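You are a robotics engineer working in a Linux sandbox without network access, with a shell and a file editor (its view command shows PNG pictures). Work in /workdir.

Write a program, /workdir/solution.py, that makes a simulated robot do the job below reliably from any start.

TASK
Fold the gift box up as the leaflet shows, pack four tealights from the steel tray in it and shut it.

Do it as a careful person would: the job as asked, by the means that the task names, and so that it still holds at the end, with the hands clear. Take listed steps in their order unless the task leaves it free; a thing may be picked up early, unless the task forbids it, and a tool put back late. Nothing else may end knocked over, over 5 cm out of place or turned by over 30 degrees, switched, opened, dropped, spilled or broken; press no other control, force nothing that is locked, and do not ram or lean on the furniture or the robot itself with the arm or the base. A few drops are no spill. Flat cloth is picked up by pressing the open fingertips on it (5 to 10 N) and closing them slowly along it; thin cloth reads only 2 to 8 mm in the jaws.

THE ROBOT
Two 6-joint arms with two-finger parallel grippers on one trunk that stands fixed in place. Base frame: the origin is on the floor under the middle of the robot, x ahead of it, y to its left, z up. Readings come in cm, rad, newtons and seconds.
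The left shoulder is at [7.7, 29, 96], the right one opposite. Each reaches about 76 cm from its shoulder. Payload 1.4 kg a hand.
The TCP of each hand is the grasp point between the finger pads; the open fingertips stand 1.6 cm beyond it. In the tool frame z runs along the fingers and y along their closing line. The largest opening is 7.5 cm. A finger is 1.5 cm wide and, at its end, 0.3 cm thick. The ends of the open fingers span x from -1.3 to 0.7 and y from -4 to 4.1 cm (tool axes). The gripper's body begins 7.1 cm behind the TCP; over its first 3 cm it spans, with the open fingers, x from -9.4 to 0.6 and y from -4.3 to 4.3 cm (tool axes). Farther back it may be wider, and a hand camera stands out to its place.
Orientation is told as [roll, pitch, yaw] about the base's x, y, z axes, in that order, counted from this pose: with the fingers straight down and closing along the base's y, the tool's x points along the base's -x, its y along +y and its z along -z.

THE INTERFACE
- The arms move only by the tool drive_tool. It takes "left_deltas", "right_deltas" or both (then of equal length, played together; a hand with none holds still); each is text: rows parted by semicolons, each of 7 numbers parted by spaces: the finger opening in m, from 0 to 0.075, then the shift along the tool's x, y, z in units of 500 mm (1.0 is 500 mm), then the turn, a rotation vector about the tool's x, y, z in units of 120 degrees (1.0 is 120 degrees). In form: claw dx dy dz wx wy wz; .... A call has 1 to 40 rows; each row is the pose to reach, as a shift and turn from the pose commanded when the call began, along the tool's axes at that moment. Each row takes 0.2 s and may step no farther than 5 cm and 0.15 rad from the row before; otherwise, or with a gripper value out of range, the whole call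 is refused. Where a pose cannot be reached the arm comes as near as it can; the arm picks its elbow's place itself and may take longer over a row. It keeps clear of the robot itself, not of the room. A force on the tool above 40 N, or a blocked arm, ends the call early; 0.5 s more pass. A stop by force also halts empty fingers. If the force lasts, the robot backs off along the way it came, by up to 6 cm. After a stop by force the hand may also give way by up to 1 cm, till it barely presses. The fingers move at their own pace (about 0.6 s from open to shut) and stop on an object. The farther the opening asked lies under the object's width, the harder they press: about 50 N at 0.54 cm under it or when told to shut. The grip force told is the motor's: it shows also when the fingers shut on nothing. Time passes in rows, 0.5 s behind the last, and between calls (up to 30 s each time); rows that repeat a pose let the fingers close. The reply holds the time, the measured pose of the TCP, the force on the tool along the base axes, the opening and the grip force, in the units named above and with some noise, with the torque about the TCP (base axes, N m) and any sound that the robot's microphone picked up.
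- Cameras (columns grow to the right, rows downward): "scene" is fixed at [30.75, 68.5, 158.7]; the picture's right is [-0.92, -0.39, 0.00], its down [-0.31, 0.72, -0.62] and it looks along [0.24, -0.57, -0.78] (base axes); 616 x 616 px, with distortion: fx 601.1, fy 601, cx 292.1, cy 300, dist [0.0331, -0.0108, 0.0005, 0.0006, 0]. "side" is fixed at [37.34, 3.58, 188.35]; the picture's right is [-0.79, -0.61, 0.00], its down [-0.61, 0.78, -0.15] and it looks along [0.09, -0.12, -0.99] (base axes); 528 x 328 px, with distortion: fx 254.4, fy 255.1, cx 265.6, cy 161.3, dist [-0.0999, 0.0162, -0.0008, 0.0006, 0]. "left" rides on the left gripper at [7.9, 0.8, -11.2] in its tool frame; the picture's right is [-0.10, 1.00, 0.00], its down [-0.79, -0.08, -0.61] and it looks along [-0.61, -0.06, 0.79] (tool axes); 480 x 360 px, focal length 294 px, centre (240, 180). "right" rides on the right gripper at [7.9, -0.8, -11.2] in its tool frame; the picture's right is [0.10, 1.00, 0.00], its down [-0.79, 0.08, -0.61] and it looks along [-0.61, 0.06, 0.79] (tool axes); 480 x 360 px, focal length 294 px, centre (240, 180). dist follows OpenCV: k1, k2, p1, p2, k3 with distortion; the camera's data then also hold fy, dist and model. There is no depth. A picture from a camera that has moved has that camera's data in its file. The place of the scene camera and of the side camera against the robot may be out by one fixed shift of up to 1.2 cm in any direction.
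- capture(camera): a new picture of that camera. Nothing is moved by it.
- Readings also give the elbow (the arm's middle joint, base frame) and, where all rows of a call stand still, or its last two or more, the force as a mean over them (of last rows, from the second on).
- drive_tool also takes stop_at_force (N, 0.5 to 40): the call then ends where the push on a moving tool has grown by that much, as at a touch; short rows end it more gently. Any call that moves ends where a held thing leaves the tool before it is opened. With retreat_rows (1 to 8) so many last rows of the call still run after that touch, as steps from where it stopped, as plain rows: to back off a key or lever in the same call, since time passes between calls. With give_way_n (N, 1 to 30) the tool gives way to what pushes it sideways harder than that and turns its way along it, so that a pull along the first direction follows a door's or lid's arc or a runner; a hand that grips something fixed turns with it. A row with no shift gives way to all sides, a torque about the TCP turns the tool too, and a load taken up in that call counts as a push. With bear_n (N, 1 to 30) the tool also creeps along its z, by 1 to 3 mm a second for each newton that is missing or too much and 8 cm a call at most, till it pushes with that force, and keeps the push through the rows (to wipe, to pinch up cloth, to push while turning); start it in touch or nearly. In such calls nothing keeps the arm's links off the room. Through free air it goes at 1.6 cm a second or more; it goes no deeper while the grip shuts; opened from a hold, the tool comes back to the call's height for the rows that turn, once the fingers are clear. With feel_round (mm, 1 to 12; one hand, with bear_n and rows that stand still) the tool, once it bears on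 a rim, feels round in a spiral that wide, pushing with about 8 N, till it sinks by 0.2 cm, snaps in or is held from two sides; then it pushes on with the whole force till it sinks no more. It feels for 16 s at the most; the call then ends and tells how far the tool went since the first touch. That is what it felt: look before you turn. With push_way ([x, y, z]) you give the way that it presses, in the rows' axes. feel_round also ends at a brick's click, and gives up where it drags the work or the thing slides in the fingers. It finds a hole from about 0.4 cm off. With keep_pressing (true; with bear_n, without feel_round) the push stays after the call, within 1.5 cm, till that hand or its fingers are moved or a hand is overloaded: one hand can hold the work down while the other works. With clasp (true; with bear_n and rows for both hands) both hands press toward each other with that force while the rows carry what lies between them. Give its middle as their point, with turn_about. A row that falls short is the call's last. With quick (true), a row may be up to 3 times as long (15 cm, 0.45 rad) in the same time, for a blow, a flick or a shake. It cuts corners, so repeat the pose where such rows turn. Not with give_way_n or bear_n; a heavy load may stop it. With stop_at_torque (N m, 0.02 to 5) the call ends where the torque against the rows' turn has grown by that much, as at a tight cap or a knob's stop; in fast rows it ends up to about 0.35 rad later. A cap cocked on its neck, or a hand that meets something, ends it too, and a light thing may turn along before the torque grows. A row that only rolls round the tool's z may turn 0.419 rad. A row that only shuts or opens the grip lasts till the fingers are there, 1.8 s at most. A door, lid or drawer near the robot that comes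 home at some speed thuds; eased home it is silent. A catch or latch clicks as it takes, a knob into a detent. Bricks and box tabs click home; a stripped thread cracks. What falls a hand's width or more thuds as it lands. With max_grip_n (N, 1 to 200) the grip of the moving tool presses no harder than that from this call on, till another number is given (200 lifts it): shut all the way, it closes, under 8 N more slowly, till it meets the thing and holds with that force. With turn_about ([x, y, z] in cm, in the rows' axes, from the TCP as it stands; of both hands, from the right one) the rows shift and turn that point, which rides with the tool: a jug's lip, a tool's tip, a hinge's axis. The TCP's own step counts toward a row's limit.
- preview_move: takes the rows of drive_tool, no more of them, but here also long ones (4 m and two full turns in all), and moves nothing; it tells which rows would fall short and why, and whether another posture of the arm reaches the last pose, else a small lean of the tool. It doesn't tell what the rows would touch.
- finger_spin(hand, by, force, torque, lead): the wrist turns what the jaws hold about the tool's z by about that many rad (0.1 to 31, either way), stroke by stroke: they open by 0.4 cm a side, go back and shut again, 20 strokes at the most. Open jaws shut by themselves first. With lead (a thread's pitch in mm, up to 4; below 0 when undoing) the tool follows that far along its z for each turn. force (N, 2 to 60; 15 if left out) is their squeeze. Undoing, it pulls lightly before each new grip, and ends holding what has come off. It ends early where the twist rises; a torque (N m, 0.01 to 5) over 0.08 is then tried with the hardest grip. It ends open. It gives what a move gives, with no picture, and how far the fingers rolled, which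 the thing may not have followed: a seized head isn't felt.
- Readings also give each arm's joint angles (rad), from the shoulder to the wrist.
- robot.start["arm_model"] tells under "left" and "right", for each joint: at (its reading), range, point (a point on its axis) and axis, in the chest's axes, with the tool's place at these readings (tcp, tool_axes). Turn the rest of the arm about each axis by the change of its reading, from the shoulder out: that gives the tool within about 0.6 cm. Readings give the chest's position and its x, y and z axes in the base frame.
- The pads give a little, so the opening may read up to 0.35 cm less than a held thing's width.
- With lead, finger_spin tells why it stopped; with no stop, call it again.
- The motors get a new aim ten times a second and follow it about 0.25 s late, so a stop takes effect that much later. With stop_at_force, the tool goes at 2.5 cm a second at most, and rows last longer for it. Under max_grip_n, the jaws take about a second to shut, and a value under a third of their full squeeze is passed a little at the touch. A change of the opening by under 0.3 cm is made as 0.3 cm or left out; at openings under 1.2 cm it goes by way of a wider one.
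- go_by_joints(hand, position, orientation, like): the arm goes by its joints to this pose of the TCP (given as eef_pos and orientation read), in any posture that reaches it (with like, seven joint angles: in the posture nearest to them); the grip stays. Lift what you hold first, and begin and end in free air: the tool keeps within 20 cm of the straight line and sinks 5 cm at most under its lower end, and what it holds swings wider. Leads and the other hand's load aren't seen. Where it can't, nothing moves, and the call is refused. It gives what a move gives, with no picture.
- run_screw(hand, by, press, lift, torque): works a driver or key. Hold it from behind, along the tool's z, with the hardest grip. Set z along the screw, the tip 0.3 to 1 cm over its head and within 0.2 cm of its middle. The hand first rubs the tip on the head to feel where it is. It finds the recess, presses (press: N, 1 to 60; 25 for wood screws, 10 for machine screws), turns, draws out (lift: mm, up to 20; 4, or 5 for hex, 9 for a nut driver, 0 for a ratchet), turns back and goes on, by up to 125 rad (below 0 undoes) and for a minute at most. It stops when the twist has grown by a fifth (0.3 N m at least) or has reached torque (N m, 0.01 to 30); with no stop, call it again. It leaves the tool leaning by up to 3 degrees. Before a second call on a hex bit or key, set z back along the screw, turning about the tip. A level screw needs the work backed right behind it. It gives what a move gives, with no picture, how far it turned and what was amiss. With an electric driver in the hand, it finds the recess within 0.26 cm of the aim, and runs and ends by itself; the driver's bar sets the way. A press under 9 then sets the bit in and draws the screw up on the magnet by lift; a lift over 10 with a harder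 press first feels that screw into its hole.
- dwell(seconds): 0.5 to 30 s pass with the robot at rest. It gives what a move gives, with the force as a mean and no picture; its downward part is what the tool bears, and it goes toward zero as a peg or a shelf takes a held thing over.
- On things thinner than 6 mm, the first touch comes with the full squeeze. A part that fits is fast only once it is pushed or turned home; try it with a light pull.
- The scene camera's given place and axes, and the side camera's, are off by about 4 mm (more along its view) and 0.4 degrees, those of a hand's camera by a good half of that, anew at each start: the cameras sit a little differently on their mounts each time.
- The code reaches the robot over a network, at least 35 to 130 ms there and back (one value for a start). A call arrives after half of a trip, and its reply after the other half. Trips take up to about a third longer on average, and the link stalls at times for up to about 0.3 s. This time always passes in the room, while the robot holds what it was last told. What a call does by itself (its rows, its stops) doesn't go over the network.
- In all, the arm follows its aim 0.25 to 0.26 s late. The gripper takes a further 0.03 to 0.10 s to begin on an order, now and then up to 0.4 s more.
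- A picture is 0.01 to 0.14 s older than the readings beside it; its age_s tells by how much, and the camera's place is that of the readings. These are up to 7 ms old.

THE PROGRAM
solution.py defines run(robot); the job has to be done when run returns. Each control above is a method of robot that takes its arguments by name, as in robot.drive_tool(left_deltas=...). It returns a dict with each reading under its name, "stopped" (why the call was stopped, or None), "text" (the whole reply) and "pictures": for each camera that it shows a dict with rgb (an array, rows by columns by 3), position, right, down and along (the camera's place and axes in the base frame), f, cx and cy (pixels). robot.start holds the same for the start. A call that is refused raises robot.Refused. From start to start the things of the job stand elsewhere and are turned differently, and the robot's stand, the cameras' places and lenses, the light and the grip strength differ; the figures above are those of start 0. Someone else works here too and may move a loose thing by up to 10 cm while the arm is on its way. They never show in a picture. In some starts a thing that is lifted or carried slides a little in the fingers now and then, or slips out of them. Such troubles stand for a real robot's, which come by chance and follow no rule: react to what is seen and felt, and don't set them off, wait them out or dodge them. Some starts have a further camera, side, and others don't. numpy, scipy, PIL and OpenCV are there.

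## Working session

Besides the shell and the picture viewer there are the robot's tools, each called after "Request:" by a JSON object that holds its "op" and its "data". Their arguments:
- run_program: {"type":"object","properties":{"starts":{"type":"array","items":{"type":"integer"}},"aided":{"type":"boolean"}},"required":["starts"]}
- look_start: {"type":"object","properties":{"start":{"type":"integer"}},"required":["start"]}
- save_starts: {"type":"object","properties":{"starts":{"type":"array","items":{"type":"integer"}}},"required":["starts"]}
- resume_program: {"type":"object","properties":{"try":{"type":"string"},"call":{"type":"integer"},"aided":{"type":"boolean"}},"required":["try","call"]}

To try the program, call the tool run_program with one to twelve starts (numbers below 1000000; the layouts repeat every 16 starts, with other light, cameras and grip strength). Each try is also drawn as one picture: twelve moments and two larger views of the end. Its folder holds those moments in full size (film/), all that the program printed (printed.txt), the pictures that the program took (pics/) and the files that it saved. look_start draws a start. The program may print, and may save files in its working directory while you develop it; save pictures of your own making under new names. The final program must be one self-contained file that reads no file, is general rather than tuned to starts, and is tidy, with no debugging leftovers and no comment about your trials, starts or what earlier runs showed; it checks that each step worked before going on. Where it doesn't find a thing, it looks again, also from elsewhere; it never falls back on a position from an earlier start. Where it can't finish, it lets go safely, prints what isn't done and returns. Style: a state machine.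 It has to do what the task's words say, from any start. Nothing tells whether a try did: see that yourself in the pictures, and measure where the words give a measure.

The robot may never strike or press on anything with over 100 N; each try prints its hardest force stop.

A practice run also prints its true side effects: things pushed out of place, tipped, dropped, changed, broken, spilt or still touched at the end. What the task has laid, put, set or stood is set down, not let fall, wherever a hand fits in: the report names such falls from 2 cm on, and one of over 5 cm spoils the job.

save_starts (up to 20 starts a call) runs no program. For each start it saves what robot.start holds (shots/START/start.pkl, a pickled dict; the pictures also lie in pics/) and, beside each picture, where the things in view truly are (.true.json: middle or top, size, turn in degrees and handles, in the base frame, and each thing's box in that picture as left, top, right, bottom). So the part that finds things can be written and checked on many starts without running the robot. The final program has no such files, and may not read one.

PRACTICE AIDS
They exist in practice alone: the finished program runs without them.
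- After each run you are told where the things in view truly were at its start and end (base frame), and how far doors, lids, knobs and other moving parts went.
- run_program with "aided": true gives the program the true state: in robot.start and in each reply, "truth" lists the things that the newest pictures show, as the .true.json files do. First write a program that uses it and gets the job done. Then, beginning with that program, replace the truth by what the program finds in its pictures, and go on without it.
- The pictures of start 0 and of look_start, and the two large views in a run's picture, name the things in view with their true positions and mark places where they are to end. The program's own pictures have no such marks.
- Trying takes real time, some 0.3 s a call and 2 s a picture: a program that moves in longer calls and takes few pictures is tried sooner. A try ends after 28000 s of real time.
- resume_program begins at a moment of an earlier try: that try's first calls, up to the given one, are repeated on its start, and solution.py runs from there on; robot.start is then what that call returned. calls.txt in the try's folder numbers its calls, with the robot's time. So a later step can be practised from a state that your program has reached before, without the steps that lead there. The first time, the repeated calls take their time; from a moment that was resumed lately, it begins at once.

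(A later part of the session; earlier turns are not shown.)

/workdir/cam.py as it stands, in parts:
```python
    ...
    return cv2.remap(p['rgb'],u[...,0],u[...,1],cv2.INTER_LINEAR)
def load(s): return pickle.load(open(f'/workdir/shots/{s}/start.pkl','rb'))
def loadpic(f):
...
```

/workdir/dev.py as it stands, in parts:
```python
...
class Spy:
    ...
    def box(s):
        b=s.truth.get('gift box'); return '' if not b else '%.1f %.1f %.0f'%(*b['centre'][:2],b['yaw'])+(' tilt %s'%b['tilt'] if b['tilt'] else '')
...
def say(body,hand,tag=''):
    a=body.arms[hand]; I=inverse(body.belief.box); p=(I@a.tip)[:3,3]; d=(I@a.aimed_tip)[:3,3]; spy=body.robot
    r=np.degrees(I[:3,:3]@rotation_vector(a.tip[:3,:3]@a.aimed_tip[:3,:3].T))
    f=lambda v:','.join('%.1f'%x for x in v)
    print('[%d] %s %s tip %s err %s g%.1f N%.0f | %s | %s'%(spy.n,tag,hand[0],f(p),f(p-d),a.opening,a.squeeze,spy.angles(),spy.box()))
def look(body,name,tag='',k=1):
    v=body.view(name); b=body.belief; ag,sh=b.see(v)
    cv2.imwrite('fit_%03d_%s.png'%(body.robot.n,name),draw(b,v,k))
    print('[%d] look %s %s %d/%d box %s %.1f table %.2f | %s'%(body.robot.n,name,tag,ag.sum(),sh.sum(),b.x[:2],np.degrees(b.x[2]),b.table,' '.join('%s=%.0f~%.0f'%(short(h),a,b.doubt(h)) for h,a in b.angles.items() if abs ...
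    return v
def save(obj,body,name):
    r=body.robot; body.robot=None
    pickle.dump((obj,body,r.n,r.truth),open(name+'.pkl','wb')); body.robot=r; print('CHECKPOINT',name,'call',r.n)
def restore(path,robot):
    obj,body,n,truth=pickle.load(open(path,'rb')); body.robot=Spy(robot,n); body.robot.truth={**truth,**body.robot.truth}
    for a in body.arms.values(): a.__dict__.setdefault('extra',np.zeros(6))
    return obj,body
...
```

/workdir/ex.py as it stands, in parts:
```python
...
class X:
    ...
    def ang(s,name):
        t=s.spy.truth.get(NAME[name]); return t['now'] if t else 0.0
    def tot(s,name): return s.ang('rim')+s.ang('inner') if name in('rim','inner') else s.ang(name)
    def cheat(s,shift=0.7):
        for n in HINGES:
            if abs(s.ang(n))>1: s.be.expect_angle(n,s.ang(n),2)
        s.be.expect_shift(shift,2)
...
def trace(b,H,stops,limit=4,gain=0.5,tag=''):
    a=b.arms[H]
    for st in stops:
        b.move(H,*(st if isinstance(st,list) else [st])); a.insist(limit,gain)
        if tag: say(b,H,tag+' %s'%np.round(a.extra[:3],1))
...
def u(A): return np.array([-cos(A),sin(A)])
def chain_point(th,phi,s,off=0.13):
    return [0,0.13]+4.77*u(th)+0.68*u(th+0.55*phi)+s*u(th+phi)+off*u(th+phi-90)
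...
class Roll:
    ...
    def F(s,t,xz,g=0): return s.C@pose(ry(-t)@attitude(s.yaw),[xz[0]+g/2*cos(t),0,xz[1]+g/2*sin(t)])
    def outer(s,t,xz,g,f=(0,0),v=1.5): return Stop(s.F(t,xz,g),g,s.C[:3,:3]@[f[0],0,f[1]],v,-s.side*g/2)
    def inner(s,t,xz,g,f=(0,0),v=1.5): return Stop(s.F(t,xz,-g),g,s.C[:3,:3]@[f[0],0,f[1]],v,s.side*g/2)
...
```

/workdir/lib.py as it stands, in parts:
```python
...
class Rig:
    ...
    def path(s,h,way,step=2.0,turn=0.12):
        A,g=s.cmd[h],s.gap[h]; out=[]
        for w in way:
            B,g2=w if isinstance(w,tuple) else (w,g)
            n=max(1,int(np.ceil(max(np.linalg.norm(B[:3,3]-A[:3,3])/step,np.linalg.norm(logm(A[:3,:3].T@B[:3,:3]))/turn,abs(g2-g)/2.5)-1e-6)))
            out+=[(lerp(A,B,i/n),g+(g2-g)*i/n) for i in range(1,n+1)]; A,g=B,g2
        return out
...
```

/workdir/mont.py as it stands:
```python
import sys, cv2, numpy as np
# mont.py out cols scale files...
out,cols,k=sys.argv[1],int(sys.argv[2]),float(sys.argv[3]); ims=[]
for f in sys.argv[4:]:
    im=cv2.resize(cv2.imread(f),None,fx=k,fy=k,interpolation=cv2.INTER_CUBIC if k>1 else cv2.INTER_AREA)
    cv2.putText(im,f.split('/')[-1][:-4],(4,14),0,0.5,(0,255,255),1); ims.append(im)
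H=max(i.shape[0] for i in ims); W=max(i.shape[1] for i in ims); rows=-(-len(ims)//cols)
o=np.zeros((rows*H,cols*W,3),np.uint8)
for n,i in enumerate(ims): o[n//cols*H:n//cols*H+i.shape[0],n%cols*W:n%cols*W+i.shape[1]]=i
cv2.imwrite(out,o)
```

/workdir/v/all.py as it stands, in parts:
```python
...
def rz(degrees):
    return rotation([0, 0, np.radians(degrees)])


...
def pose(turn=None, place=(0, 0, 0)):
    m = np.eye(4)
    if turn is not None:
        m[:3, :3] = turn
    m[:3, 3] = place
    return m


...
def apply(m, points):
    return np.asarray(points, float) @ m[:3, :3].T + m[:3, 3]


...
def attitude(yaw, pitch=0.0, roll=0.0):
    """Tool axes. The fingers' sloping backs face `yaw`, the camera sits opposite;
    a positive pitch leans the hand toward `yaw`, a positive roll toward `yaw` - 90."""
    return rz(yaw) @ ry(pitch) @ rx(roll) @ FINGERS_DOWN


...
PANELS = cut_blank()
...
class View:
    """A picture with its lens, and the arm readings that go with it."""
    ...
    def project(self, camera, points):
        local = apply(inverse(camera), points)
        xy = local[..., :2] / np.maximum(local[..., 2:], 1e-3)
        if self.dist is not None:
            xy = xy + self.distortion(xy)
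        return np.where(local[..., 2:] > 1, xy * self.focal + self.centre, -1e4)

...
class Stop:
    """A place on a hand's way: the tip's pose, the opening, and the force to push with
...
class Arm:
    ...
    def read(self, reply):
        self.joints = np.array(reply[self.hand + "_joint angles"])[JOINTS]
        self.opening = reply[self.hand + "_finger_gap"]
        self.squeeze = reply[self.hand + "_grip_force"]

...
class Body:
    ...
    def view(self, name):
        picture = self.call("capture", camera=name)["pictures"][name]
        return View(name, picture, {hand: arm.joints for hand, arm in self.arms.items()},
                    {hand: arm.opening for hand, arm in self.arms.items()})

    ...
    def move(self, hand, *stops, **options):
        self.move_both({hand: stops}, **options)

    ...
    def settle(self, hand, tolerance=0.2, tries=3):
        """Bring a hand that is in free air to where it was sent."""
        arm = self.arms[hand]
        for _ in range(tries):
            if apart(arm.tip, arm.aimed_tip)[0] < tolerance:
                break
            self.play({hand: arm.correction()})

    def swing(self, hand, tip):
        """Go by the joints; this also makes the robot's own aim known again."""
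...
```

```bash
cd /workdir; D=$(ls -d runs/*|tail -1); cut -c1-330 $D/log.txt
```

```text
[318] 49 20 [-0.1  0.  -0.1] l tip -0.2,-16.8,8.5 err -0.2,0.0,0.1 g4.6 N0 | front=48 inner=8 fe-=77 s-=79? be+=-8 fe+=82 s+=83 rim=3 | 41.9 12.0 180
[319] 58 38 [-0.3 -0.2 -1.2] l tip -0.2,-14.4,9.7 err -0.2,-0.3,0.5 g4.5 N0 | front=61 inner=12 fe-=81 s-=79? be+=-8 fe+=84 s+=82 rim=6 | 41.9 12.0 180
[320] 66 57 [ 0.1 -0.1 -1.2] l tip 0.4,-11.1,8.8 err 0.4,0.0,-0.0 g4.6 N0 | front=82 inner=15 fe-=87 s-=79? be+=-8 fe+=88 s+=82 rim=8 | 41.9 12.0 180
[321] 73 73 g4.5 [ 0.1 -0.7 -0.8] l tip 0.2,-9.8,7.6 err 0.2,-0.6,-0.1 g4.5 N0 | front=91 inner=14 fe-=92 s-=79? be+=-8 fe+=93 s+=82 rim=10 | 41.9 12.0 180
[322] 79 88 g4.5 [ 0.3 -1.8 -2.1] l tip 0.2,-9.1,6.6 err 0.2,-1.0,0.5 g4.5 N0 | front=93 inner=20 fe-=105 s-=79? be+=-8 fe+=114 s+=81 rim=19 | 41.9 12.0 180
[323] 83 102 g4.2 [ 0.6 -3.1 -3.9] l tip 0.3,-8.1,5.1 err 0.3,-0.8,0.6 g4.2 N0 | front=94 inner=20 fe-=108 s-=78 be+=-8 fe+=122 s+=81 rim=46 | 41.9 12.0 180
[324] 85 120 g3.9 [ 0.7 -3.1 -5.1] l tip 0.3,-7.7,4.7 err 0.3,-0.6,1.3 g3.9 N0 | front=94 inner=20 fe-=114 s-=81 be+=-8 fe+=118 s+=81 rim=57 | 41.9 12.0 180
[325] 87 138 g3.3 [ 0.6 -2.3 -5.5] l tip 0.2,-7.5,4.8 err 0.2,-0.2,2.3 g3.3 N0 | front=93 inner=20 fe-=115 s-=82 be+=-8 fe+=117 s+=82 rim=60 | 41.9 12.0 180
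[326] 88 156 g2.4 [ 0.5 -1.3 -5.8] l tip 0.3,-7.1,4.9 err 0.3,0.5,3.1 g2.4 N0 | front=93 inner=20 fe-=115 s-=83 be+=-8 fe+=118 s+=82 rim=62 | 41.9 12.0 180
[327] 89 170 g1.6 [ 0.4 -0.5 -6. ] l tip 0.3,-6.9,4.9 err 0.3,1.1,3.4 g1.7 N3 | front=92 inner=17 fe-=115 s-=84 be+=-8 fe+=118 s+=83 rim=66 | 41.9 12.0 180
[328] squeezed l tip 0.2,-7.0,4.9 err 0.2,1.2,3.3 g0.0 N46 | front=92 inner=9 fe-=116 s-=85 be+=-8 fe+=117 s+=84 rim=74 | 41.9 12.0 180
[329] push [ 0.4 -0.1 -6. ] l tip 0.2,-7.0,4.9 err 0.2,1.1,3.3 g0.0 N45 | front=92 inner=9 fe-=116 s-=85 be+=-8 fe+=117 s+=85 rim=74 | 41.9 12.0 180
[330] push [ 0.4  0.1 -6. ] l tip 0.2,-7.0,4.9 err 0.2,1.0,3.3 g0.0 N45 | front=92 inner=9 fe-=116 s-=85 be+=-8 fe+=117 s+=85 rim=74 | 41.9 12.0 180
[332] look left  65/91 box [42.54 12.34] -179.9 table 74.00 | front=73~2 rim=45~2 inner=9~2 s+=85~2 fe+=87~2 be+=-8~2 s-=84~1 fe-=87~2
[332] rest l tip 0.2,-9.0,8.8 err -0.0,-0.4,-0.2 g3.0 N0 | front=72 inner=9 fe-=87 s-=85? be+=-8 fe+=87 s+=85 rim=45 | 41.9 12.0 180
CHECKPOINT rolled call 332
```

```bash
cd /workdir; cat >> ex.py <<'EOF'
def tuck(x,H,r,S=3.6):
    b=x.b; a=b.arms[H]; th0=x.ang('front'); ph0=x.tot('inner')
    def st(th,phi,t,f=0,extra=0,lift=0):
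        p=chain_point(th,phi,S,0.2+lift); n=u(th-90); g=(0.13-(p-[0,0.13])@n)/(-(np.array([cos(t),sin(t)])@n))
        return r.inner(t,p,min(7.5,g+extra),f*u(min(th+phi+100,265)),1)
    b.move(H,r.inner(30,(-1,12),7.5),st(th0,ph0,50,0,1.5,1.5),max_grip_n=200); b.settle(H); say(b,H,'over')
    for th,phi,t in ((76,ph0+8,48),(79,80,40),(82,97,30),(84,113,20),(85,130,12),(86,147,6),(88,165,2)):
        trace(b,H,[st(th,phi,t,2.0)],limit=6,tag='%d %d'%(th,phi))
    b.move(H,r.inner(0,(0.2,1.7),0,(2,0)),r.inner(0,(0.2,1.7),0,(2,0))); say(b,H,'squeezed')
    trace(b,H,[r.inner(0,(0.4,1.7),0,(2,0))]*2,limit=6,tag='push'); a.extra[:]=0
    b.move(H,r.inner(0,(1.9,1.8),3),r.inner(0,(1.9,9),3)); x.cheat(0.3); look(b,H); say(b,H,'rest')
EOF
cat > solution.py <<'EOF'
import sys; sys.path.insert(0,'/workdir')
from ex import *
def run(robot):
    _,b=restore('/workdir/runs/039_start4/rolled.pkl',robot); x=X(b); be=b.belief; a=b.arms[L]
    r=Roll(b,L)
    b.move(L,Stop(r.F(0,(-3,12)),5))
    tuck(x,L,r)
    save(None,b,'rolled'); b.view('scene')
EOF
```

```text
(no output)
```

Request:
{"op": "resume_program", "data": {"try": "039_start4", "call": 332, "aided": true}}

```text
start 4: the program ran to its end; ended at 688 s after 18 calls; force stops 0; side effects: gift is still touched; picture: runs/040_start4/film.png
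truly, at the start (base frame, cm): gift box middle [36.0, 14.0, 74.1], turned -172.0 degrees; tealight middle [29.7, -34.6, 75.4], turned 81.0 degrees; gift box inside top [36.0, 13.8, 74.3], turned -172.0 degrees; tealight middle [41.8, -36.0, 75.4], turned 61.0 degrees; tealight middle [35.9, -29.2, 75.4], turned 101.0 degrees; tealight middle [35.6, -41.4, 75.4], turned 41.0 degrees; steel tray middle [35.7, -35.3, 74.6], turned -139.0 degrees; gift box right lid wing middle [29.5, -9.1, 74.1], turned to 0.0 degrees (shut 90.0, open 0.0); gift box right back ear middle [27.1, 1.6, 74.1], turned to 0.0 degrees (shut 90.0, open 0.0); gift box lid middle [39.0, -7.5, 74.1], turned to 0.0 degrees (shut 90.0, open 0.0); gift box back wall middle [37.5, 3.0, 74.1], turned to -0.0 degrees (shut 90.0, open 0.0); gift box right side middle [25.5, 12.5, 74.1], turned to 0.0 degrees (shut 90.0, open 0.0); gift box lid flap middle [40.4, -17.5, 74.1], turned to 0.0 degrees (shut 90.0, open 0.0); gift box left lid wing middle [48.5, -6.5, 74.1], turned to 0.0 degrees (shut 90.0, open 0.0); gift box left back ear middle [47.9, 4.5, 74.1], turned to 0.0 degrees (shut 90.0, open 0.0); gift box right front ear middle [24.0, 23.6, 74.1], turned to -0.0 degrees (shut 90.0, open 0.0)
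truly, at the end (base frame, cm): gift box middle [42.0, 12.0, 74.1], turned 180.0 degrees; tealight middle [29.7, -34.6, 75.4], turned 81.0 degrees; gift box inside top [42.0, 11.8, 74.3], turned 180.0 degrees; tealight middle [41.8, -36.0, 75.4], turned 61.0 degrees; tealight middle [35.9, -29.2, 75.4], turned 101.0 degrees; tealight middle [35.6, -41.4, 75.4], turned 41.0 degrees; gift box inner wall middle [42.0, 21.6, 80.2], turned to 31.0 degrees (shut 90.0, open 0.0); gift box back wall middle [41.9, 0.9, 74.2], turned to 0.3 degrees (shut 90.0, open 0.0); gift box right back ear middle [33.2, 1.1, 76.5], turned to -8.0 degrees (shut 90.0, open 0.0); gift box wall top middle [42.0, 23.4, 78.3], turned to 55.1 degrees (shut 90.0, open 0.0); gift box front wall middle [42.0, 22.1, 76.1], turned to 52.9 degrees (shut 90.0, open 0.0); gift box right side middle [33.6, 12.1, 76.6], turned to 86.0 degrees (shut 90.0, open 0.0); gift box right front ear middle [36.6, 20.6, 76.7], turned to 84.5 degrees (shut 90.0, open 0.0); gift box left front ear middle [47.5, 20.7, 76.9], turned to 82.8 degrees (shut 90.0, open 0.0); gift box left back ear middle [50.3, 0.9, 76.5], turned to 0.7 degrees (shut 90.0, open 0.0); gift box lid middle [41.8, -9.6, 74.2], turned to -0.4 degrees (shut 90.0, open 0.0)
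truly, parts that move: gift box right lid wing turns from 90 (shut) to 0 (open) degrees: 0 at the start, 0 to 0.1 on the way, 0.1 at the end; gift box right back ear turns from 90 (shut) to 0 (open) degrees: 0 at the start, -8 to 0 on the way, -8 at the end; gift box lid turns from 90 (shut) to 0 (open) degrees: 0 at the start, -0.4 to 0 on the way, -0.4 at the end; gift box back wall turns from 90 (shut) to 0 (open) degrees: -0 at the start, -0 to 0.3 on the way, 0.3 at the end; gift box right side turns from 90 (shut) to 0 (open) degrees: 0 at the start, 0 to 90.3 on the way, 86 at the end; gift box lid flap turns from 90 (shut) to 0 (open) degrees: 0 at the start, 0 to 0 on the way, 0 at the end; gift box left lid wing turns from 90 (shut) to 0 (open) degrees: 0 at the start, 0 to 0 on the way, 0 at the end; gift box left back ear turns from 90 (shut) to 0 (open) degrees: 0 at the start, 0 to 0.7 on the way, 0.7 at the end
```

```bash
cd /workdir; D=$(ls -d runs/*|tail -1); cut -c1-330 $D/log.txt
```

```text
[337] over l tip 0.1,-13.9,7.0 err 0.1,-0.1,-0.1 g3.5 N0 | front=53 inner=8 fe-=83 s-=85? be+=-8 fe+=84 s+=85 rim=40 | 41.9 12.0 180
[338] 76 56 [0.4 0.3 1. ] l tip 0.5,-8.8,6.0 err 0.5,-0.1,-0.7 g4.1 N0 | front=76 inner=9 fe-=87 s-=85? be+=-8 fe+=87 s+=84 rim=47 | 41.9 12.0 180
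[339] 79 80 [0.8 0.4 1.1] l tip 0.4,-7.6,5.3 err 0.4,0.1,-0.0 g4.7 N1 | front=83 inner=11 fe-=88 s-=82 be+=-8 fe+=88 s+=84 rim=56 | 41.9 12.0 180
[340] 82 97 [1.  0.3 0.4] l tip 0.3,-7.1,4.8 err 0.3,0.2,0.3 g4.7 N1 | front=89 inner=15 fe-=96 s-=83 be+=-8 fe+=95 s+=84 rim=60 | 41.9 12.0 180
[341] 84 113 [ 1.3  0.3 -0.6] l tip 0.2,-6.8,4.2 err 0.2,0.3,0.5 g4.2 N1 | front=91 inner=22 fe-=98 s-=86 be+=-8 fe+=98 s+=86 rim=69 | 41.9 12.0 180
[342] 85 130 [ 1.6  0.1 -2.5] l tip 0.3,-7.0,3.7 err 0.3,0.1,0.8 g3.7 N0 | front=91 inner=27 fe-=96 s-=88 be+=-8 fe+=96 s+=88 rim=78 | 41.9 12.0 180
[343] 86 147 [ 1.7  0.  -4.3] l tip 0.1,-7.3,2.9 err 0.1,0.2,0.7 g2.9 N1 | front=91 inner=30 fe-=91 s-=90 be+=-8 fe+=92 s+=90 rim=98 | 41.9 12.0 180
[344] 88 165 [ 1.7 -0.1 -5.7] l tip 0.1,-7.8,2.3 err 0.1,0.1,0.8 g2.0 N3 | front=90 inner=57 fe-=91 s-=90 be+=-8 fe+=91 s+=90 rim=98 | 41.9 12.0 180
[345] squeezed l tip 0.0,-7.7,2.3 err 0.0,0.7,0.6 g1.8 N56 | front=90 inner=60 fe-=90 s-=90 be+=-8 fe+=90 s+=90 rim=98 | 41.9 12.0 180
[346] push [ 1.6  0.3 -5.8] l tip 0.1,-7.8,2.2 err 0.0,0.5,0.5 g1.8 N56 | front=90 inner=60 fe-=90 s-=90 be+=-8 fe+=90 s+=90 rim=98 | 41.9 12.0 180
[347] push [ 1.4  0.5 -5.8] l tip 0.1,-7.8,2.2 err 0.0,0.5,0.5 g1.8 N55 | front=89 inner=60 fe-=90 s-=90 be+=-8 fe+=90 s+=90 rim=98 | 41.9 12.0 180
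[349] look left  72/124 box [42.64 12.43] -179.9 table 74.00 | front=52~1 rim=55~2 inner=31~2 s+=86~2 fe+=84~2 be+=-8~2 s-=83~2 fe-=83~2
[349] rest l tip 0.3,-8.0,8.7 err 0.2,0.2,-0.3 g3.0 N0 | front=53 inner=31 fe-=83 s-=84 be+=-8 fe+=84 s+=86 rim=55 | 42.0 12.0 180
CHECKPOINT rolled call 349
```

```bash
cd /workdir; python - <<'EOF'
s=open('ex.py').read()
s=s.replace("""(85,130,12),(86,147,6),(88,165,2)):
        trace(b,H,[st(th,phi,t,2.0)],limit=6,tag='%d %d'%(th,phi))
    b.move(H,r.inner(0,(0.2,1.7),0,(2,0)),r.inner(0,(0.2,1.7),0,(2,0))); say(b,H,'squeezed')
    trace(b,H,[r.inner(0,(0.4,1.7),0,(2,0))]*2,limit=6,tag='push'); a.extra[:]=0
    b.move(H,r.inner(0,(1.9,1.8),3),r.inner(0,(1.9,9),3))""","""(85,130,12)):
        trace(b,H,[st(th,phi,t,2.0)],limit=6,tag='%d %d'%(th,phi))
    trace(b,H,[r.outer(5,(-0.3,z),3.3,(0,-2),1) for z in (1.8,0.9,0.3,0.2)],limit=7,tag='deep')
    a.extra[:]=0
    for g in (2.4,1.8,1.2,0): b.move(H,r.outer(0,(-0.1,0.35),g,(1,-1),1),r.outer(0,(-0.1,0.35),g,(1,-1),1)); say(b,H,'close')
    trace(b,H,[r.outer(0,(0.4,0.35),0,(2,0))]*2,limit=6,tag='push'); a.extra[:]=0
    b.move(H,r.inner(0,(1.9,1.0),3),r.inner(0,(1.9,9),3))""")
open('ex.py','w').write(s)
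EOF
sed -i 's/039_start4/040_start4/' solution.py
```

```text
(no output)
```

Request:
{"op": "resume_program", "data": {"try": "040_start4", "call": 349, "aided": true}}

```text
start 4: the program ran to its end; ended at 714 s after 22 calls; force stops 0; side effects: gift is still touched; picture: runs/041_start4/film.png
truly, at the start (base frame, cm): gift box middle [36.0, 14.0, 74.1], turned -172.0 degrees; tealight middle [29.7, -34.6, 75.4], turned 81.0 degrees; gift box inside top [36.0, 13.8, 74.3], turned -172.0 degrees; tealight middle [41.8, -36.0, 75.4], turned 61.0 degrees; tealight middle [35.9, -29.2, 75.4], turned 101.0 degrees; tealight middle [35.6, -41.4, 75.4], turned 41.0 degrees; steel tray middle [35.7, -35.3, 74.6], turned -139.0 degrees; gift box right lid wing middle [29.5, -9.1, 74.1], turned to 0.0 degrees (shut 90.0, open 0.0); gift box right back ear middle [27.1, 1.6, 74.1], turned to 0.0 degrees (shut 90.0, open 0.0); gift box lid middle [39.0, -7.5, 74.1], turned to 0.0 degrees (shut 90.0, open 0.0); gift box back wall middle [37.5, 3.0, 74.1], turned to -0.0 degrees (shut 90.0, open 0.0); gift box right side middle [25.5, 12.5, 74.1], turned to 0.0 degrees (shut 90.0, open 0.0); gift box lid flap middle [40.4, -17.5, 74.1], turned to 0.0 degrees (shut 90.0, open 0.0); gift box left lid wing middle [48.5, -6.5, 74.1], turned to 0.0 degrees (shut 90.0, open 0.0); gift box left back ear middle [47.9, 4.5, 74.1], turned to 0.0 degrees (shut 90.0, open 0.0); gift box right front ear middle [24.0, 23.6, 74.1], turned to -0.0 degrees (shut 90.0, open 0.0)
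truly, at the end (base frame, cm): gift box middle [42.0, 12.0, 74.1], turned 179.0 degrees; tealight middle [29.7, -34.6, 75.4], turned 81.0 degrees; gift box inside top [42.0, 11.8, 74.3], turned 179.0 degrees; tealight middle [41.8, -36.0, 75.4], turned 61.0 degrees; tealight middle [35.9, -29.2, 75.4], turned 101.0 degrees; tealight middle [35.6, -41.4, 75.4], turned 41.0 degrees; gift box back wall middle [41.9, 0.9, 74.2], turned to 0.3 degrees (shut 90.0, open 0.0); gift box right back ear middle [33.3, 1.1, 76.5], turned to -8.0 degrees (shut 90.0, open 0.0); gift box wall top middle [42.1, 20.4, 79.0], turned to 79.5 degrees (shut 90.0, open 0.0); gift box inner wall middle [42.1, 20.0, 76.7], turned to 99.5 degrees (shut 90.0, open 0.0); gift box front wall middle [42.1, 20.7, 76.6], turned to 89.5 degrees (shut 90.0, open 0.0); gift box right side middle [33.8, 12.1, 76.6], turned to 88.7 degrees (shut 90.0, open 0.0); gift box left back ear middle [50.1, 0.9, 76.5], turned to 0.7 degrees (shut 90.0, open 0.0); gift box lid middle [41.8, -9.6, 74.2], turned to -0.4 degrees (shut 90.0, open 0.0); gift box left side middle [50.2, 11.9, 76.6], turned to 88.7 degrees (shut 90.0, open 0.0); gift box right lid wing middle [32.2, -9.8, 74.2], turned to 0.1 degrees (shut 90.0, open 0.0)
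truly, parts that move: gift box right lid wing turns from 90 (shut) to 0 (open) degrees: 0 at the start, 0 to 0.1 on the way, 0.1 at the end; gift box right back ear turns from 90 (shut) to 0 (open) degrees: 0 at the start, -8 to 0 on the way, -8 at the end; gift box lid turns from 90 (shut) to 0 (open) degrees: 0 at the start, -0.4 to 0 on the way, -0.4 at the end; gift box back wall turns from 90 (shut) to 0 (open) degrees: -0 at the start, -0 to 0.4 on the way, 0.3 at the end; gift box right side turns from 90 (shut) to 0 (open) degrees: 0 at the start, 0 to 90.3 on the way, 88.7 at the end; gift box lid flap turns from 90 (shut) to 0 (open) degrees: 0 at the start, 0 to 0 on the way, 0 at the end; gift box left lid wing turns from 90 (shut) to 0 (open) degrees: 0 at the start, 0 to 0 on the way, 0 at the end; gift box left back ear turns from 90 (shut) to 0 (open) degrees: 0 at the start, 0 to 0.7 on the way, 0.7 at the end
```

```bash
cd /workdir; D=$(ls -d runs/*|tail -1); cut -c1-330 $D/log.txt
```

```text
[352] over l tip 0.0,-11.4,6.0 err 0.0,0.2,-0.0 g5.8 N0 | front=53 inner=31 fe-=83 s-=84? be+=-8 fe+=84 s+=86 rim=55 | 42.0 12.0 180
[353] 76 94 [ 0.5 -0.1  0.7] l tip 0.5,-7.9,3.6 err 0.5,-0.3,-0.6 g5.2 N0 | front=69 inner=35 fe-=94 s-=83 be+=-8 fe+=86 s+=85 rim=68 | 42.0 12.0 180
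[354] 79 80 [0.8 0.1 2.1] l tip 0.5,-8.0,4.4 err 0.5,-0.3,-0.9 g4.6 N0 | front=69 inner=34 fe-=86 s-=84 be+=-8 fe+=87 s+=85 rim=63 | 42.0 12.0 180
[355] 82 97 [ 1.  -0.1  2.1] l tip 0.2,-7.4,4.4 err 0.2,-0.1,-0.1 g4.6 N1 | front=77 inner=35 fe-=88 s-=84 be+=-8 fe+=88 s+=85 rim=63 | 42.0 12.0 180
[356] 84 113 [1.1 0.1 1.8] l tip 0.1,-6.9,3.8 err 0.1,0.2,0.1 g4.3 N1 | front=86 inner=39 fe-=96 s-=86 be+=-8 fe+=93 s+=86 rim=65 | 42.0 12.0 180
[357] 85 130 [ 1.2 -0.1  0.5] l tip 0.0,-7.1,3.5 err 0.0,0.1,0.6 g3.7 N0 | front=86 inner=43 fe-=90 s-=87 be+=-8 fe+=90 s+=87 rim=73 | 42.0 12.0 180
[358] deep [ 1.3 -0.1 -0.8] l tip -0.0,-7.2,2.5 err -0.0,0.1,0.6 g3.2 N1 | front=87 inner=48 fe-=89 s-=89 be+=-8 fe+=89 s+=89 rim=87 | 42.0 12.0 180
[359] deep [ 1.1  0.1 -0.5] l tip -0.2,-7.2,1.0 err -0.2,0.2,-0.1 g3.2 N2 | front=88 inner=59 fe-=90 s-=89 be+=-8 fe+=90 s+=89 rim=90 | 42.0 12.0 180
[360] deep [ 0.9  0.2 -0.9] l tip -0.4,-7.1,0.6 err -0.4,0.2,0.2 g3.2 N1 | front=88 inner=58 fe-=90 s-=90 be+=-8 fe+=90 s+=90 rim=94 | 42.0 12.0 180
[361] deep [ 0.6  0.3 -1. ] l tip -0.5,-7.1,0.5 err -0.5,0.2,0.1 g3.2 N1 | front=88 inner=57 fe-=90 s-=90 be+=-8 fe+=90 s+=90 rim=94 | 42.0 12.0 180
[362] close l tip -0.3,-7.5,0.5 err -0.3,0.0,0.1 g2.4 N1 | front=88 inner=81 fe-=90 s-=88 be+=-8 fe+=90 s+=88 rim=81 | 42.0 12.0 180
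   [363] !! ['stopped in row 2 (left hand): the held thing left the tool; the commanded pose is now the measured one']
[364] close l tip -0.4,-8.1,0.5 err -0.4,-0.2,0.1 g1.8 N0 | front=90 inner=101 fe-=90 s-=89 be+=-8 fe+=90 s+=89 rim=78 | 42.0 12.0 179
[365] close l tip -0.3,-8.1,0.5 err -0.3,0.0,0.1 g1.2 N0 | front=90 inner=101 fe-=90 s-=89 be+=-8 fe+=90 s+=89 rim=78 | 42.0 12.0 179
[366] close l tip -0.4,-8.3,0.4 err -0.4,0.4,0.1 g0.8 N58 | front=90 inner=101 fe-=90 s-=89 be+=-8 fe+=90 s+=89 rim=79 | 42.0 12.0 179
[367] push [-0.1  0.2 -0. ] l tip -0.2,-8.1,0.4 err -0.2,0.2,0.0 g0.8 N59 | front=90 inner=101 fe-=90 s-=89 be+=-8 fe+=90 s+=89 rim=79 | 42.0 12.0 179
[368] push [-0.3  0.3 -0.2] l tip -0.2,-8.1,0.4 err -0.2,0.2,0.1 g0.8 N59 | front=90 inner=101 fe-=90 s-=89 be+=-8 fe+=90 s+=89 rim=79 | 42.0 12.0 179
[370] look left  113/146 box [42.7  12.38] -180.1 table 74.00 | front=89~1 rim=79~2 inner=100~2 s+=89~2 fe+=90~2 be+=-8~2 s-=89~2 fe-=90~2
[370] rest l tip 0.3,-8.2,8.8 err 0.2,0.1,-0.2 g3.0 N0 | front=90 inner=100 fe-=90 s-=89? be+=-8 fe+=90 s+=89 rim=80 | 42.0 12.0 179
CHECKPOINT rolled call 370
```

```bash
cd /workdir; ls runs/041_start4/pics; python mont.py v/m.png 2 1 runs/041_start4/fit_370_left.png runs/041_start4/pics/*scene.png; tail -8 runs/041_start4/calls.txt | cut -c1-200
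```

```text
404_left.json
404_left.png
426_left.json
426_left.png
427_scene.json
427_scene.png
364 707.9 s drive_tool
365 709.0 s drive_tool
366 710.0 s drive_tool
367 710.8 s drive_tool
368 711.7 s drive_tool
369 713.9 s drive_tool
370 714.0 s capture
371 714.3 s capture
```

View /workdir/v/m.png

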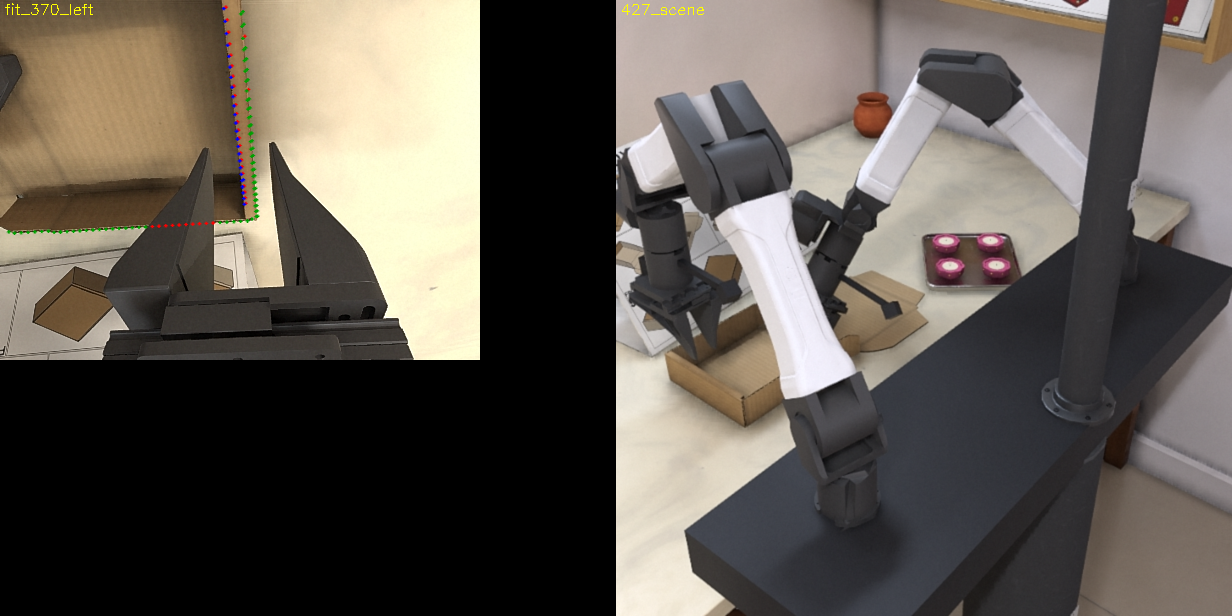

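```bash
cd /workdir; cat >> ex.py <<'EOF'
def grip_front(x,H,X=0):
    b=x.b; a=b.arms[H]; r=Roll(b,H); P=lambda z,g,f=0: Stop(pose(place=X*b.belief.box[:3,0])@r.F(0,(0.33,z)),g,[0,0,-f])
    b.move(H,P(8,4),P(1.5,4)); b.settle(H); b.move(H,P(1.5,0),P(1.5,0),P(1.5,0,5),max_grip_n=30); say(b,H,'gripped')
def ear_b(x,H,name,end=166,lead=2.85,z=3.0,rad=2.9):
    b=x.b; be=b.belief; a=b.arms[H]; k=1 if name[-1]=='+' else -1; f=-1 if 'front' in name else 1
    att=attitude(-90*f if lead>1 else 90*f)
    def at(e,off=0,up=0,out=0.7):
        c=np.array([k*8.15,f*8.32])+rad*np.array([-k*sin(e),f*cos(e)])+(0.13+off)*np.array([k*cos(e),f*sin(e)])
        pad=k*c[0]+(0.35 if e<90 else 0); g=max(0.0 if e<40 else 0.5,8.28+out-pad)
        return Stop(be.box@pose(att,[k*(pad+g/2),c[1]+f*lead,z+up]),g,speed=1.5)
    e0=x.ang(name)
    b.swing(H,at(e0,1.3,8).tip); x.cheat(0.3); look(b,H)
    b.move(H,at(e0,1.3,4),at(e0,1.3),max_grip_n=200); b.settle(H); say(b,H,'by')
    trace(b,H,[[at(A-10),at(A)] for A in (25,50,75,100,122,142) if A>e0+10],tag='e'); a.extra[:]=0
    b.move(H,at(end,out=0),at(end,out=0)); say(b,H,'pinched')
    m=at(120); b.move(H,at(140),m,at(120,up=6)); b.view(H); say(b,H,'rest')
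EOF
cat > solution.py <<'EOF'
import sys; sys.path.insert(0,'/workdir')
from ex import *
def run(robot):
    _,b=restore('/workdir/runs/041_start4/rolled.pkl',robot); x=X(b); be=b.belief
    b.robot.only=('be+','be-','back','lid','w+','w-','flap')
    grip_front(x,L)
    a=b.arms[R]; b.move(R,Stop(a.aimed_tip),Stop(pose(place=(0,-2,9))@a.aimed_tip))
    ear_b(x,R,'back ear+'); ear_b(x,R,'back ear-')
    save(None,b,'bears'); b.view('scene')
EOF
```

```text
(no output)
```

Request:
{"op": "resume_program", "data": {"try": "041_start4", "call": 370, "aided": true}}

```text
start 4: the program crashed; ended at 741 s after 22 calls; force stops 0; side effects: gift front is still touched; gift inner is still touched; picture: runs/042_start4/film.png
truly, at the start (base frame, cm): gift box middle [36.0, 14.0, 74.1], turned -172.0 degrees; tealight middle [29.7, -34.6, 75.4], turned 81.0 degrees; gift box inside top [36.0, 13.8, 74.3], turned -172.0 degrees; tealight middle [41.8, -36.0, 75.4], turned 61.0 degrees; tealight middle [35.9, -29.2, 75.4], turned 101.0 degrees; tealight middle [35.6, -41.4, 75.4], turned 41.0 degrees; steel tray middle [35.7, -35.3, 74.6], turned -139.0 degrees; gift box right lid wing middle [29.5, -9.1, 74.1], turned to 0.0 degrees (shut 90.0, open 0.0); gift box right back ear middle [27.1, 1.6, 74.1], turned to 0.0 degrees (shut 90.0, open 0.0); gift box lid middle [39.0, -7.5, 74.1], turned to 0.0 degrees (shut 90.0, open 0.0); gift box back wall middle [37.5, 3.0, 74.1], turned to -0.0 degrees (shut 90.0, open 0.0); gift box right side middle [25.5, 12.5, 74.1], turned to 0.0 degrees (shut 90.0, open 0.0); gift box lid flap middle [40.4, -17.5, 74.1], turned to 0.0 degrees (shut 90.0, open 0.0); gift box left lid wing middle [48.5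, -6.5, 74.1], turned to 0.0 degrees (shut 90.0, open 0.0); gift box left back ear middle [47.9, 4.5, 74.1], turned to 0.0 degrees (shut 90.0, open 0.0); gift box right front ear middle [24.0, 23.6, 74.1], turned to -0.0 degrees (shut 90.0, open 0.0)
truly, at the end (base frame, cm): gift box middle [41.7, 12.3, 74.2], turned 178.0 degrees; tealight middle [29.7, -34.6, 75.4], turned 81.0 degrees; gift box inside top [41.7, 12.1, 74.3], turned 178.0 degrees; tealight middle [41.8, -36.0, 75.4], turned 61.0 degrees; tealight middle [35.9, -29.2, 75.4], turned 101.0 degrees; tealight middle [35.6, -41.4, 75.4], turned 41.0 degrees; gift box inner wall middle [42.0, 20.3, 76.7], turned to 99.8 degrees (shut 90.0, open 0.0); gift box front wall middle [42.1, 20.9, 76.6], turned to 90.0 degrees (shut 90.0, open 0.0); gift box wall top middle [42.0, 20.6, 79.0], turned to 80.7 degrees (shut 90.0, open 0.0); gift box left back ear middle [49.5, 1.0, 76.5], turned to 0.7 degrees (shut 90.0, open 0.0); gift box right side middle [33.6, 12.6, 76.6], turned to 89.5 degrees (shut 90.0, open 0.0); gift box left side middle [49.9, 12.0, 76.6], turned to 88.8 degrees (shut 90.0, open 0.0); gift box left lid wing middle [50.4, -10.0, 74.2], turned to 0.0 degrees (shut 90.0, open 0.0); gift box back wall middle [41.3, 1.2, 74.2], turned to -0.0 degrees (shut 90.0, open 0.0); leaflet middle [68.5, -1.0, 87.3], turned -84.0 degrees; gift box lid middle [40.9, -9.3, 74.1], turned to 0.0 degrees (shut 90.0, open 0.0)
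truly, parts that move: gift box right lid wing turns from 90 (shut) to 0 (open) degrees: 0 at the start, 0 to 0.1 on the way, 0.1 at the end; gift box right back ear turns from 90 (shut) to 0 (open) degrees: 0 at the start, -8 to 90.3 on the way, 45.5 at the end; gift box lid turns from 90 (shut) to 0 (open) degrees: 0 at the start, -0.4 to 0 on the way, 0 at the end; gift box back wall turns from 90 (shut) to 0 (open) degrees: -0 at the start, -0 to 0.4 on the way, -0 at the end; gift box right side turns from 90 (shut) to 0 (open) degrees: 0 at the start, 0 to 89.6 on the way, 89.5 at the end; gift box lid flap turns from 90 (shut) to 0 (open) degrees: 0 at the start, 0 to 0 on the way, 0 at the end; gift box left lid wing turns from 90 (shut) to 0 (open) degrees: 0 at the start, 0 to 0 on the way, 0 at the end; gift box left back ear turns from 90 (shut) to 0 (open) degrees: 0 at the start, 0 to 0.7 on the way, 0.7 at the end
Traceback (most recent call last):
  File "solution.py", line 8, in run
    ear_b(x,R,'back ear+'); ear_b(x,R,'back ear-')
                            ~~~~~^^^^^^^^^^^^^^^^^
  File "/workdir/ex.py", line 206, in ear_b
    b.move(H,at(e0,1.3,4),at(e0,1.3),max_grip_n=200); b.settle(H); say(b,H,'by')
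    ~~~~~~^^^^^^^^^^^^^^^^^^^^^^^^^^^^^^^^^^^^^^^^^^
  File "/workdir/v/all.py", line 746, in move
    self.move_both({hand: stops}, **options)
    ~~~~~~~~~~~~~~^^^^^^^^^^^^^^^^^^^^^^^^^^
  File "/workdir/v/all.py", line 749, in move_both
    self.play({hand: self.arms[hand].commands(self.arms[hand].steps(stops))
    ~~~~~~~~~^^^^^^^^^^^^^^^^^^^^^^^^^^^^^^^^^^^^^^^^^^^^^^^^^^^^^^^^^^^^^^
  File "/workdir/v/all.py", line 742, in play
    raise Stopped(stop)
dev.Stopped: stopped in row 8 (right hand): the arm was blocked; the commanded pose is now the measured one
```

```bash
cd /workdir; D=$(ls -d runs/*|tail -1); cut -c1-330 $D/log.txt
```

```text
[374] gripped l tip 0.1,-8.3,1.4 err 0.1,0.0,-0.1 g0.9 N19 | be+=-8 | 42.0 12.0 179
[377] look right  70/126 box [43.03 12.45] -179.0 table 74.00 | front=90~2 rim=81~2 inner=100~2 s+=89~1 fe+=90~2 be+=-8~1 s-=89~2 fe-=90~2
[380] by r tip 10.4,13.9,3.0 err 0.0,0.1,-0.0 g0.0 N45 | be+=-8 | 42.0 12.0 179
[381] e [ 0.3  0.2 -0.5] r tip 8.6,14.1,3.2 err 0.4,0.3,0.2 g1.6 N0 | be+=12 | 42.0 12.0 179
[382] e [ 1.   0.7 -1.3] r tip 8.5,14.0,3.3 err 0.8,0.8,0.3 g2.6 N0 | be+=19 | 42.0 12.0 179
[383] e [ 0.8  1.3 -1.9] r tip 7.1,12.8,3.3 err -0.2,0.8,0.3 g3.4 N0 | be+=43 | 42.0 12.0 179
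[384] e [-0.1  1.7 -2.4] r tip 6.0,11.2,3.5 err -1.1,0.4,0.5 g3.8 N1 | be+=65 | 42.0 12.0 179
[385] e [-1.2  1.9 -2.9] r tip 5.8,9.8,3.5 err -1.5,0.1,0.5 g3.5 N0 | be+=80 | 41.9 12.1 179
[386] e [-1.8  1.9 -3.1] r tip 6.3,9.3,3.6 err -1.3,0.4,0.6 g2.6 N0 | be+=84 | 41.7 12.3 177
[387] pinched r tip 6.5,9.0,3.8 err -1.3,0.6,0.8 g0.9 N0 | be+=90 | 41.5 12.3 177
[389] rest r tip 7.0,10.2,8.7 err -0.2,0.3,-0.3 g3.4 N0 | be+=46 | 41.6 12.3 177
[391] look right  69/185 box [41.14 11.62] -180.7 table 73.98 | front=90~2 rim=81~2 inner=100~2 s+=90~2 fe+=90~2 be+=44~2 s-=86~1 fe-=90~2
   [392] !! ['stopped in row 8 (right hand): the arm was blocked; the commanded pose is now the measured one']
```

```bash
cd /workdir; ls runs/042_start4/film runs/042_start4/pics; cat runs/042_start4/printed.txt | tail -3 | cut -c1-300
```

```text
runs/042_start4/film:
00_688s.png
01_688s.png
02_688s.png
03_725s.png
04_725s.png
05_725s.png
06_725s.png
07_725s.png
08_725s.png
09_741s.png
10_741s.png
11_741s.png

runs/042_start4/pics:
427_left.json
427_left.png
434_right.json
434_right.png
447_right.json
447_right.png
449_right.json
449_right.png
  File "/workdir/v/all.py", line 742, in play
    raise Stopped(stop)
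dev.Stopped: stopped in row 8 (right hand): the arm was blocked; the commanded pose is now the measured one
```

View /workdir/runs/042_start4/film.png

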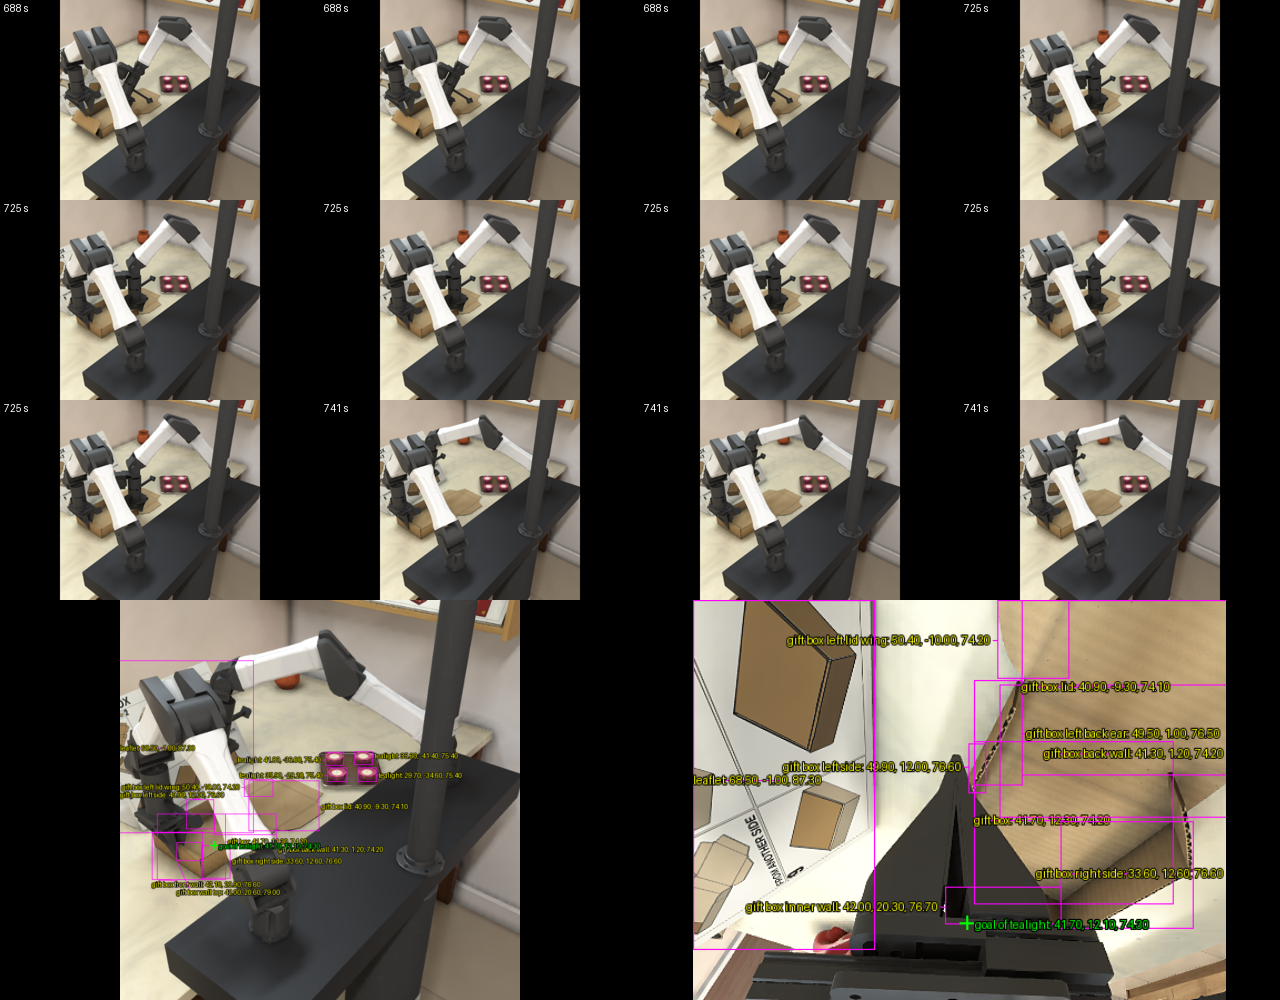

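```bash
cd /workdir; cat > an5.py <<'EOF'
from dev import *
import json
for s in range(16):
    T={}
    for f in glob.glob(f'shots/{s}/pics/*.true.json'):
        d=json.load(open(f))
        for t in (d if isinstance(d,list) else d.get('things',d)):
            T.setdefault(t['name'],t)
    b=T['gift box']; B=pose(rz(b['yaw']),[*b['centre'][:2],74]); P=np.vstack([apply(B,np.c_[p.outline,np.zeros(len(p.outline))]) for p in PANELS.values()])
    l=T.get('leaflet'); tr=T.get('steel tray')
    print(s,'box',b['centre'][:2],b['yaw'],'x %.1f..%.1f'%(P[:,0].min(),P[:,0].max()),'tray',tr and tr['centre'][:2],tr and tr['yaw'],'leaf',l and (l['centre'],l['yaw'],l.get('size')), [k for k in T if not k.startswith('gift') and k not in('leaflet','steel tray','tealight')])
EOF
python an5.py; ls shots/0 shots/0/pics
```

```text
0 box [52.7, 27.2] -170.0 x 38.1..68.9 tray None None leaf ([48.0, -64.4, 125.3], -180.0, [42.0, 19.3, 26.5]) []
1 box [45.3, 37.7] 176.0 x 31.8..58.8 tray [42.6, -14.0] 53.0 leaf None []
2 box [32.5, 18.7] 6.0 x 18.0..46.4 tray [35.5, -32.5] -104.0 leaf ([61.3, 8.7, 87.3], -106.0, [42.0, 19.3, 26.5]) []
3 box [32.5, 29.7] 166.0 x 14.6..47.8 tray [38.8, -24.4] -25.0 leaf None []
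4 box [36.0, 14.0] -172.0 x 21.7..51.4 tray [35.7, -35.3] -139.0 leaf None []
5 box [29.9, 38.0] -162.0 x 14.0..49.5 tray [36.9, -13.6] -159.0 leaf None []
6 box [38.6, 37.2] -178.0 x 25.4..51.8 tray [46.7, -8.1] 92.0 leaf None []
7 box [43.5, 22.7] 177.0 x 30.2..56.8 tray None None leaf ([48.0, -69.4, 125.3], -180.0, [42.0, 19.3, 26.5]) []
8 box [49.7, 36.2] -156.0 x 33.1..71.5 tray [48.9, -22.2] -130.0 leaf None []
9 box [48.7, 22.9] 172.0 x 33.3..63.0 tray None None leaf ([53.0, -69.4, 125.3], -180.0, [42.0, 19.3, 26.5]) []
10 box [42.3, 22.8] -168.0 x 27.3..59.4 tray None None leaf None []
11 box [43.1, 37.1] 164.0 x 24.3..58.7 tray [35.0, -13.3] 39.0 leaf None []
12 box [49.8, 35.0] -169.0 x 35.0..66.5 tray [53.0, -12.0] 28.0 leaf None []
13 box [47.4, 37.1] 19.0 x 27.5..63.4 tray [49.6, -8.4] 162.0 leaf ([43.0, -59.4, 125.3], -180.0, [42.0, 19.3, 26.5]) []
14 box [46.1, 42.2] 170.0 x 29.9..60.7 tray [41.9, -10.8] -33.0 leaf ([43.0, -59.4, 125.3], -180.0, [42.0, 19.3, 26.5]) []
15 box [51.3, 37.2] 162.0 x 31.7..67.2 tray [52.1, -15.3] 179.0 leaf None []
shots/0:
pics
start.pkl

shots/0/pics:
000_left.json
000_left.png
000_left.true.json
000_right.json
000_right.png
000_right.true.json
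000_scene.json
000_scene.png
000_scene.true.json
000_side.json
000_side.png
000_side.true.json
```

```bash
cd /workdir; cat > an6.py <<'EOF'
from dev import *
ims=[]
for s in range(16):
    st=pickle.load(open(f'shots/{s}/start.pkl','rb')); v=View('scene',st['pictures']['scene'],{},{})
    k=2.6; ys=np.arange(65,-75,-1/k); xs=np.arange(90,5,-1/k); Y,Xg=np.meshgrid(ys,xs)
    p=v.project(v.told,np.dstack([Xg,Y,np.full_like(Y,74)])).astype(np.float32)
    im=cv2.remap(v.rgb[:,:,::-1].copy(),p[...,0],p[...,1],cv2.INTER_LINEAR)
    for x in range(20,90,10):
        r=int((90-x)*k); im[r,::4]=(0,0,255); cv2.putText(im,str(x),(0,r),0,0.33,(0,255,255),1)
    for y in range(-60,61,20):
        c=int((65-y)*k); im[::4,c]=(0,0,255)
    cv2.putText(im,str(s),(330,16),0,0.6,(0,255,0),2); ims.append(im)
cv2.imwrite('v/m.png',np.vstack([np.hstack(ims[i:i+4]) for i in range(0,16,4)]))
EOF
python an6.py
```

```text
(no output)
```

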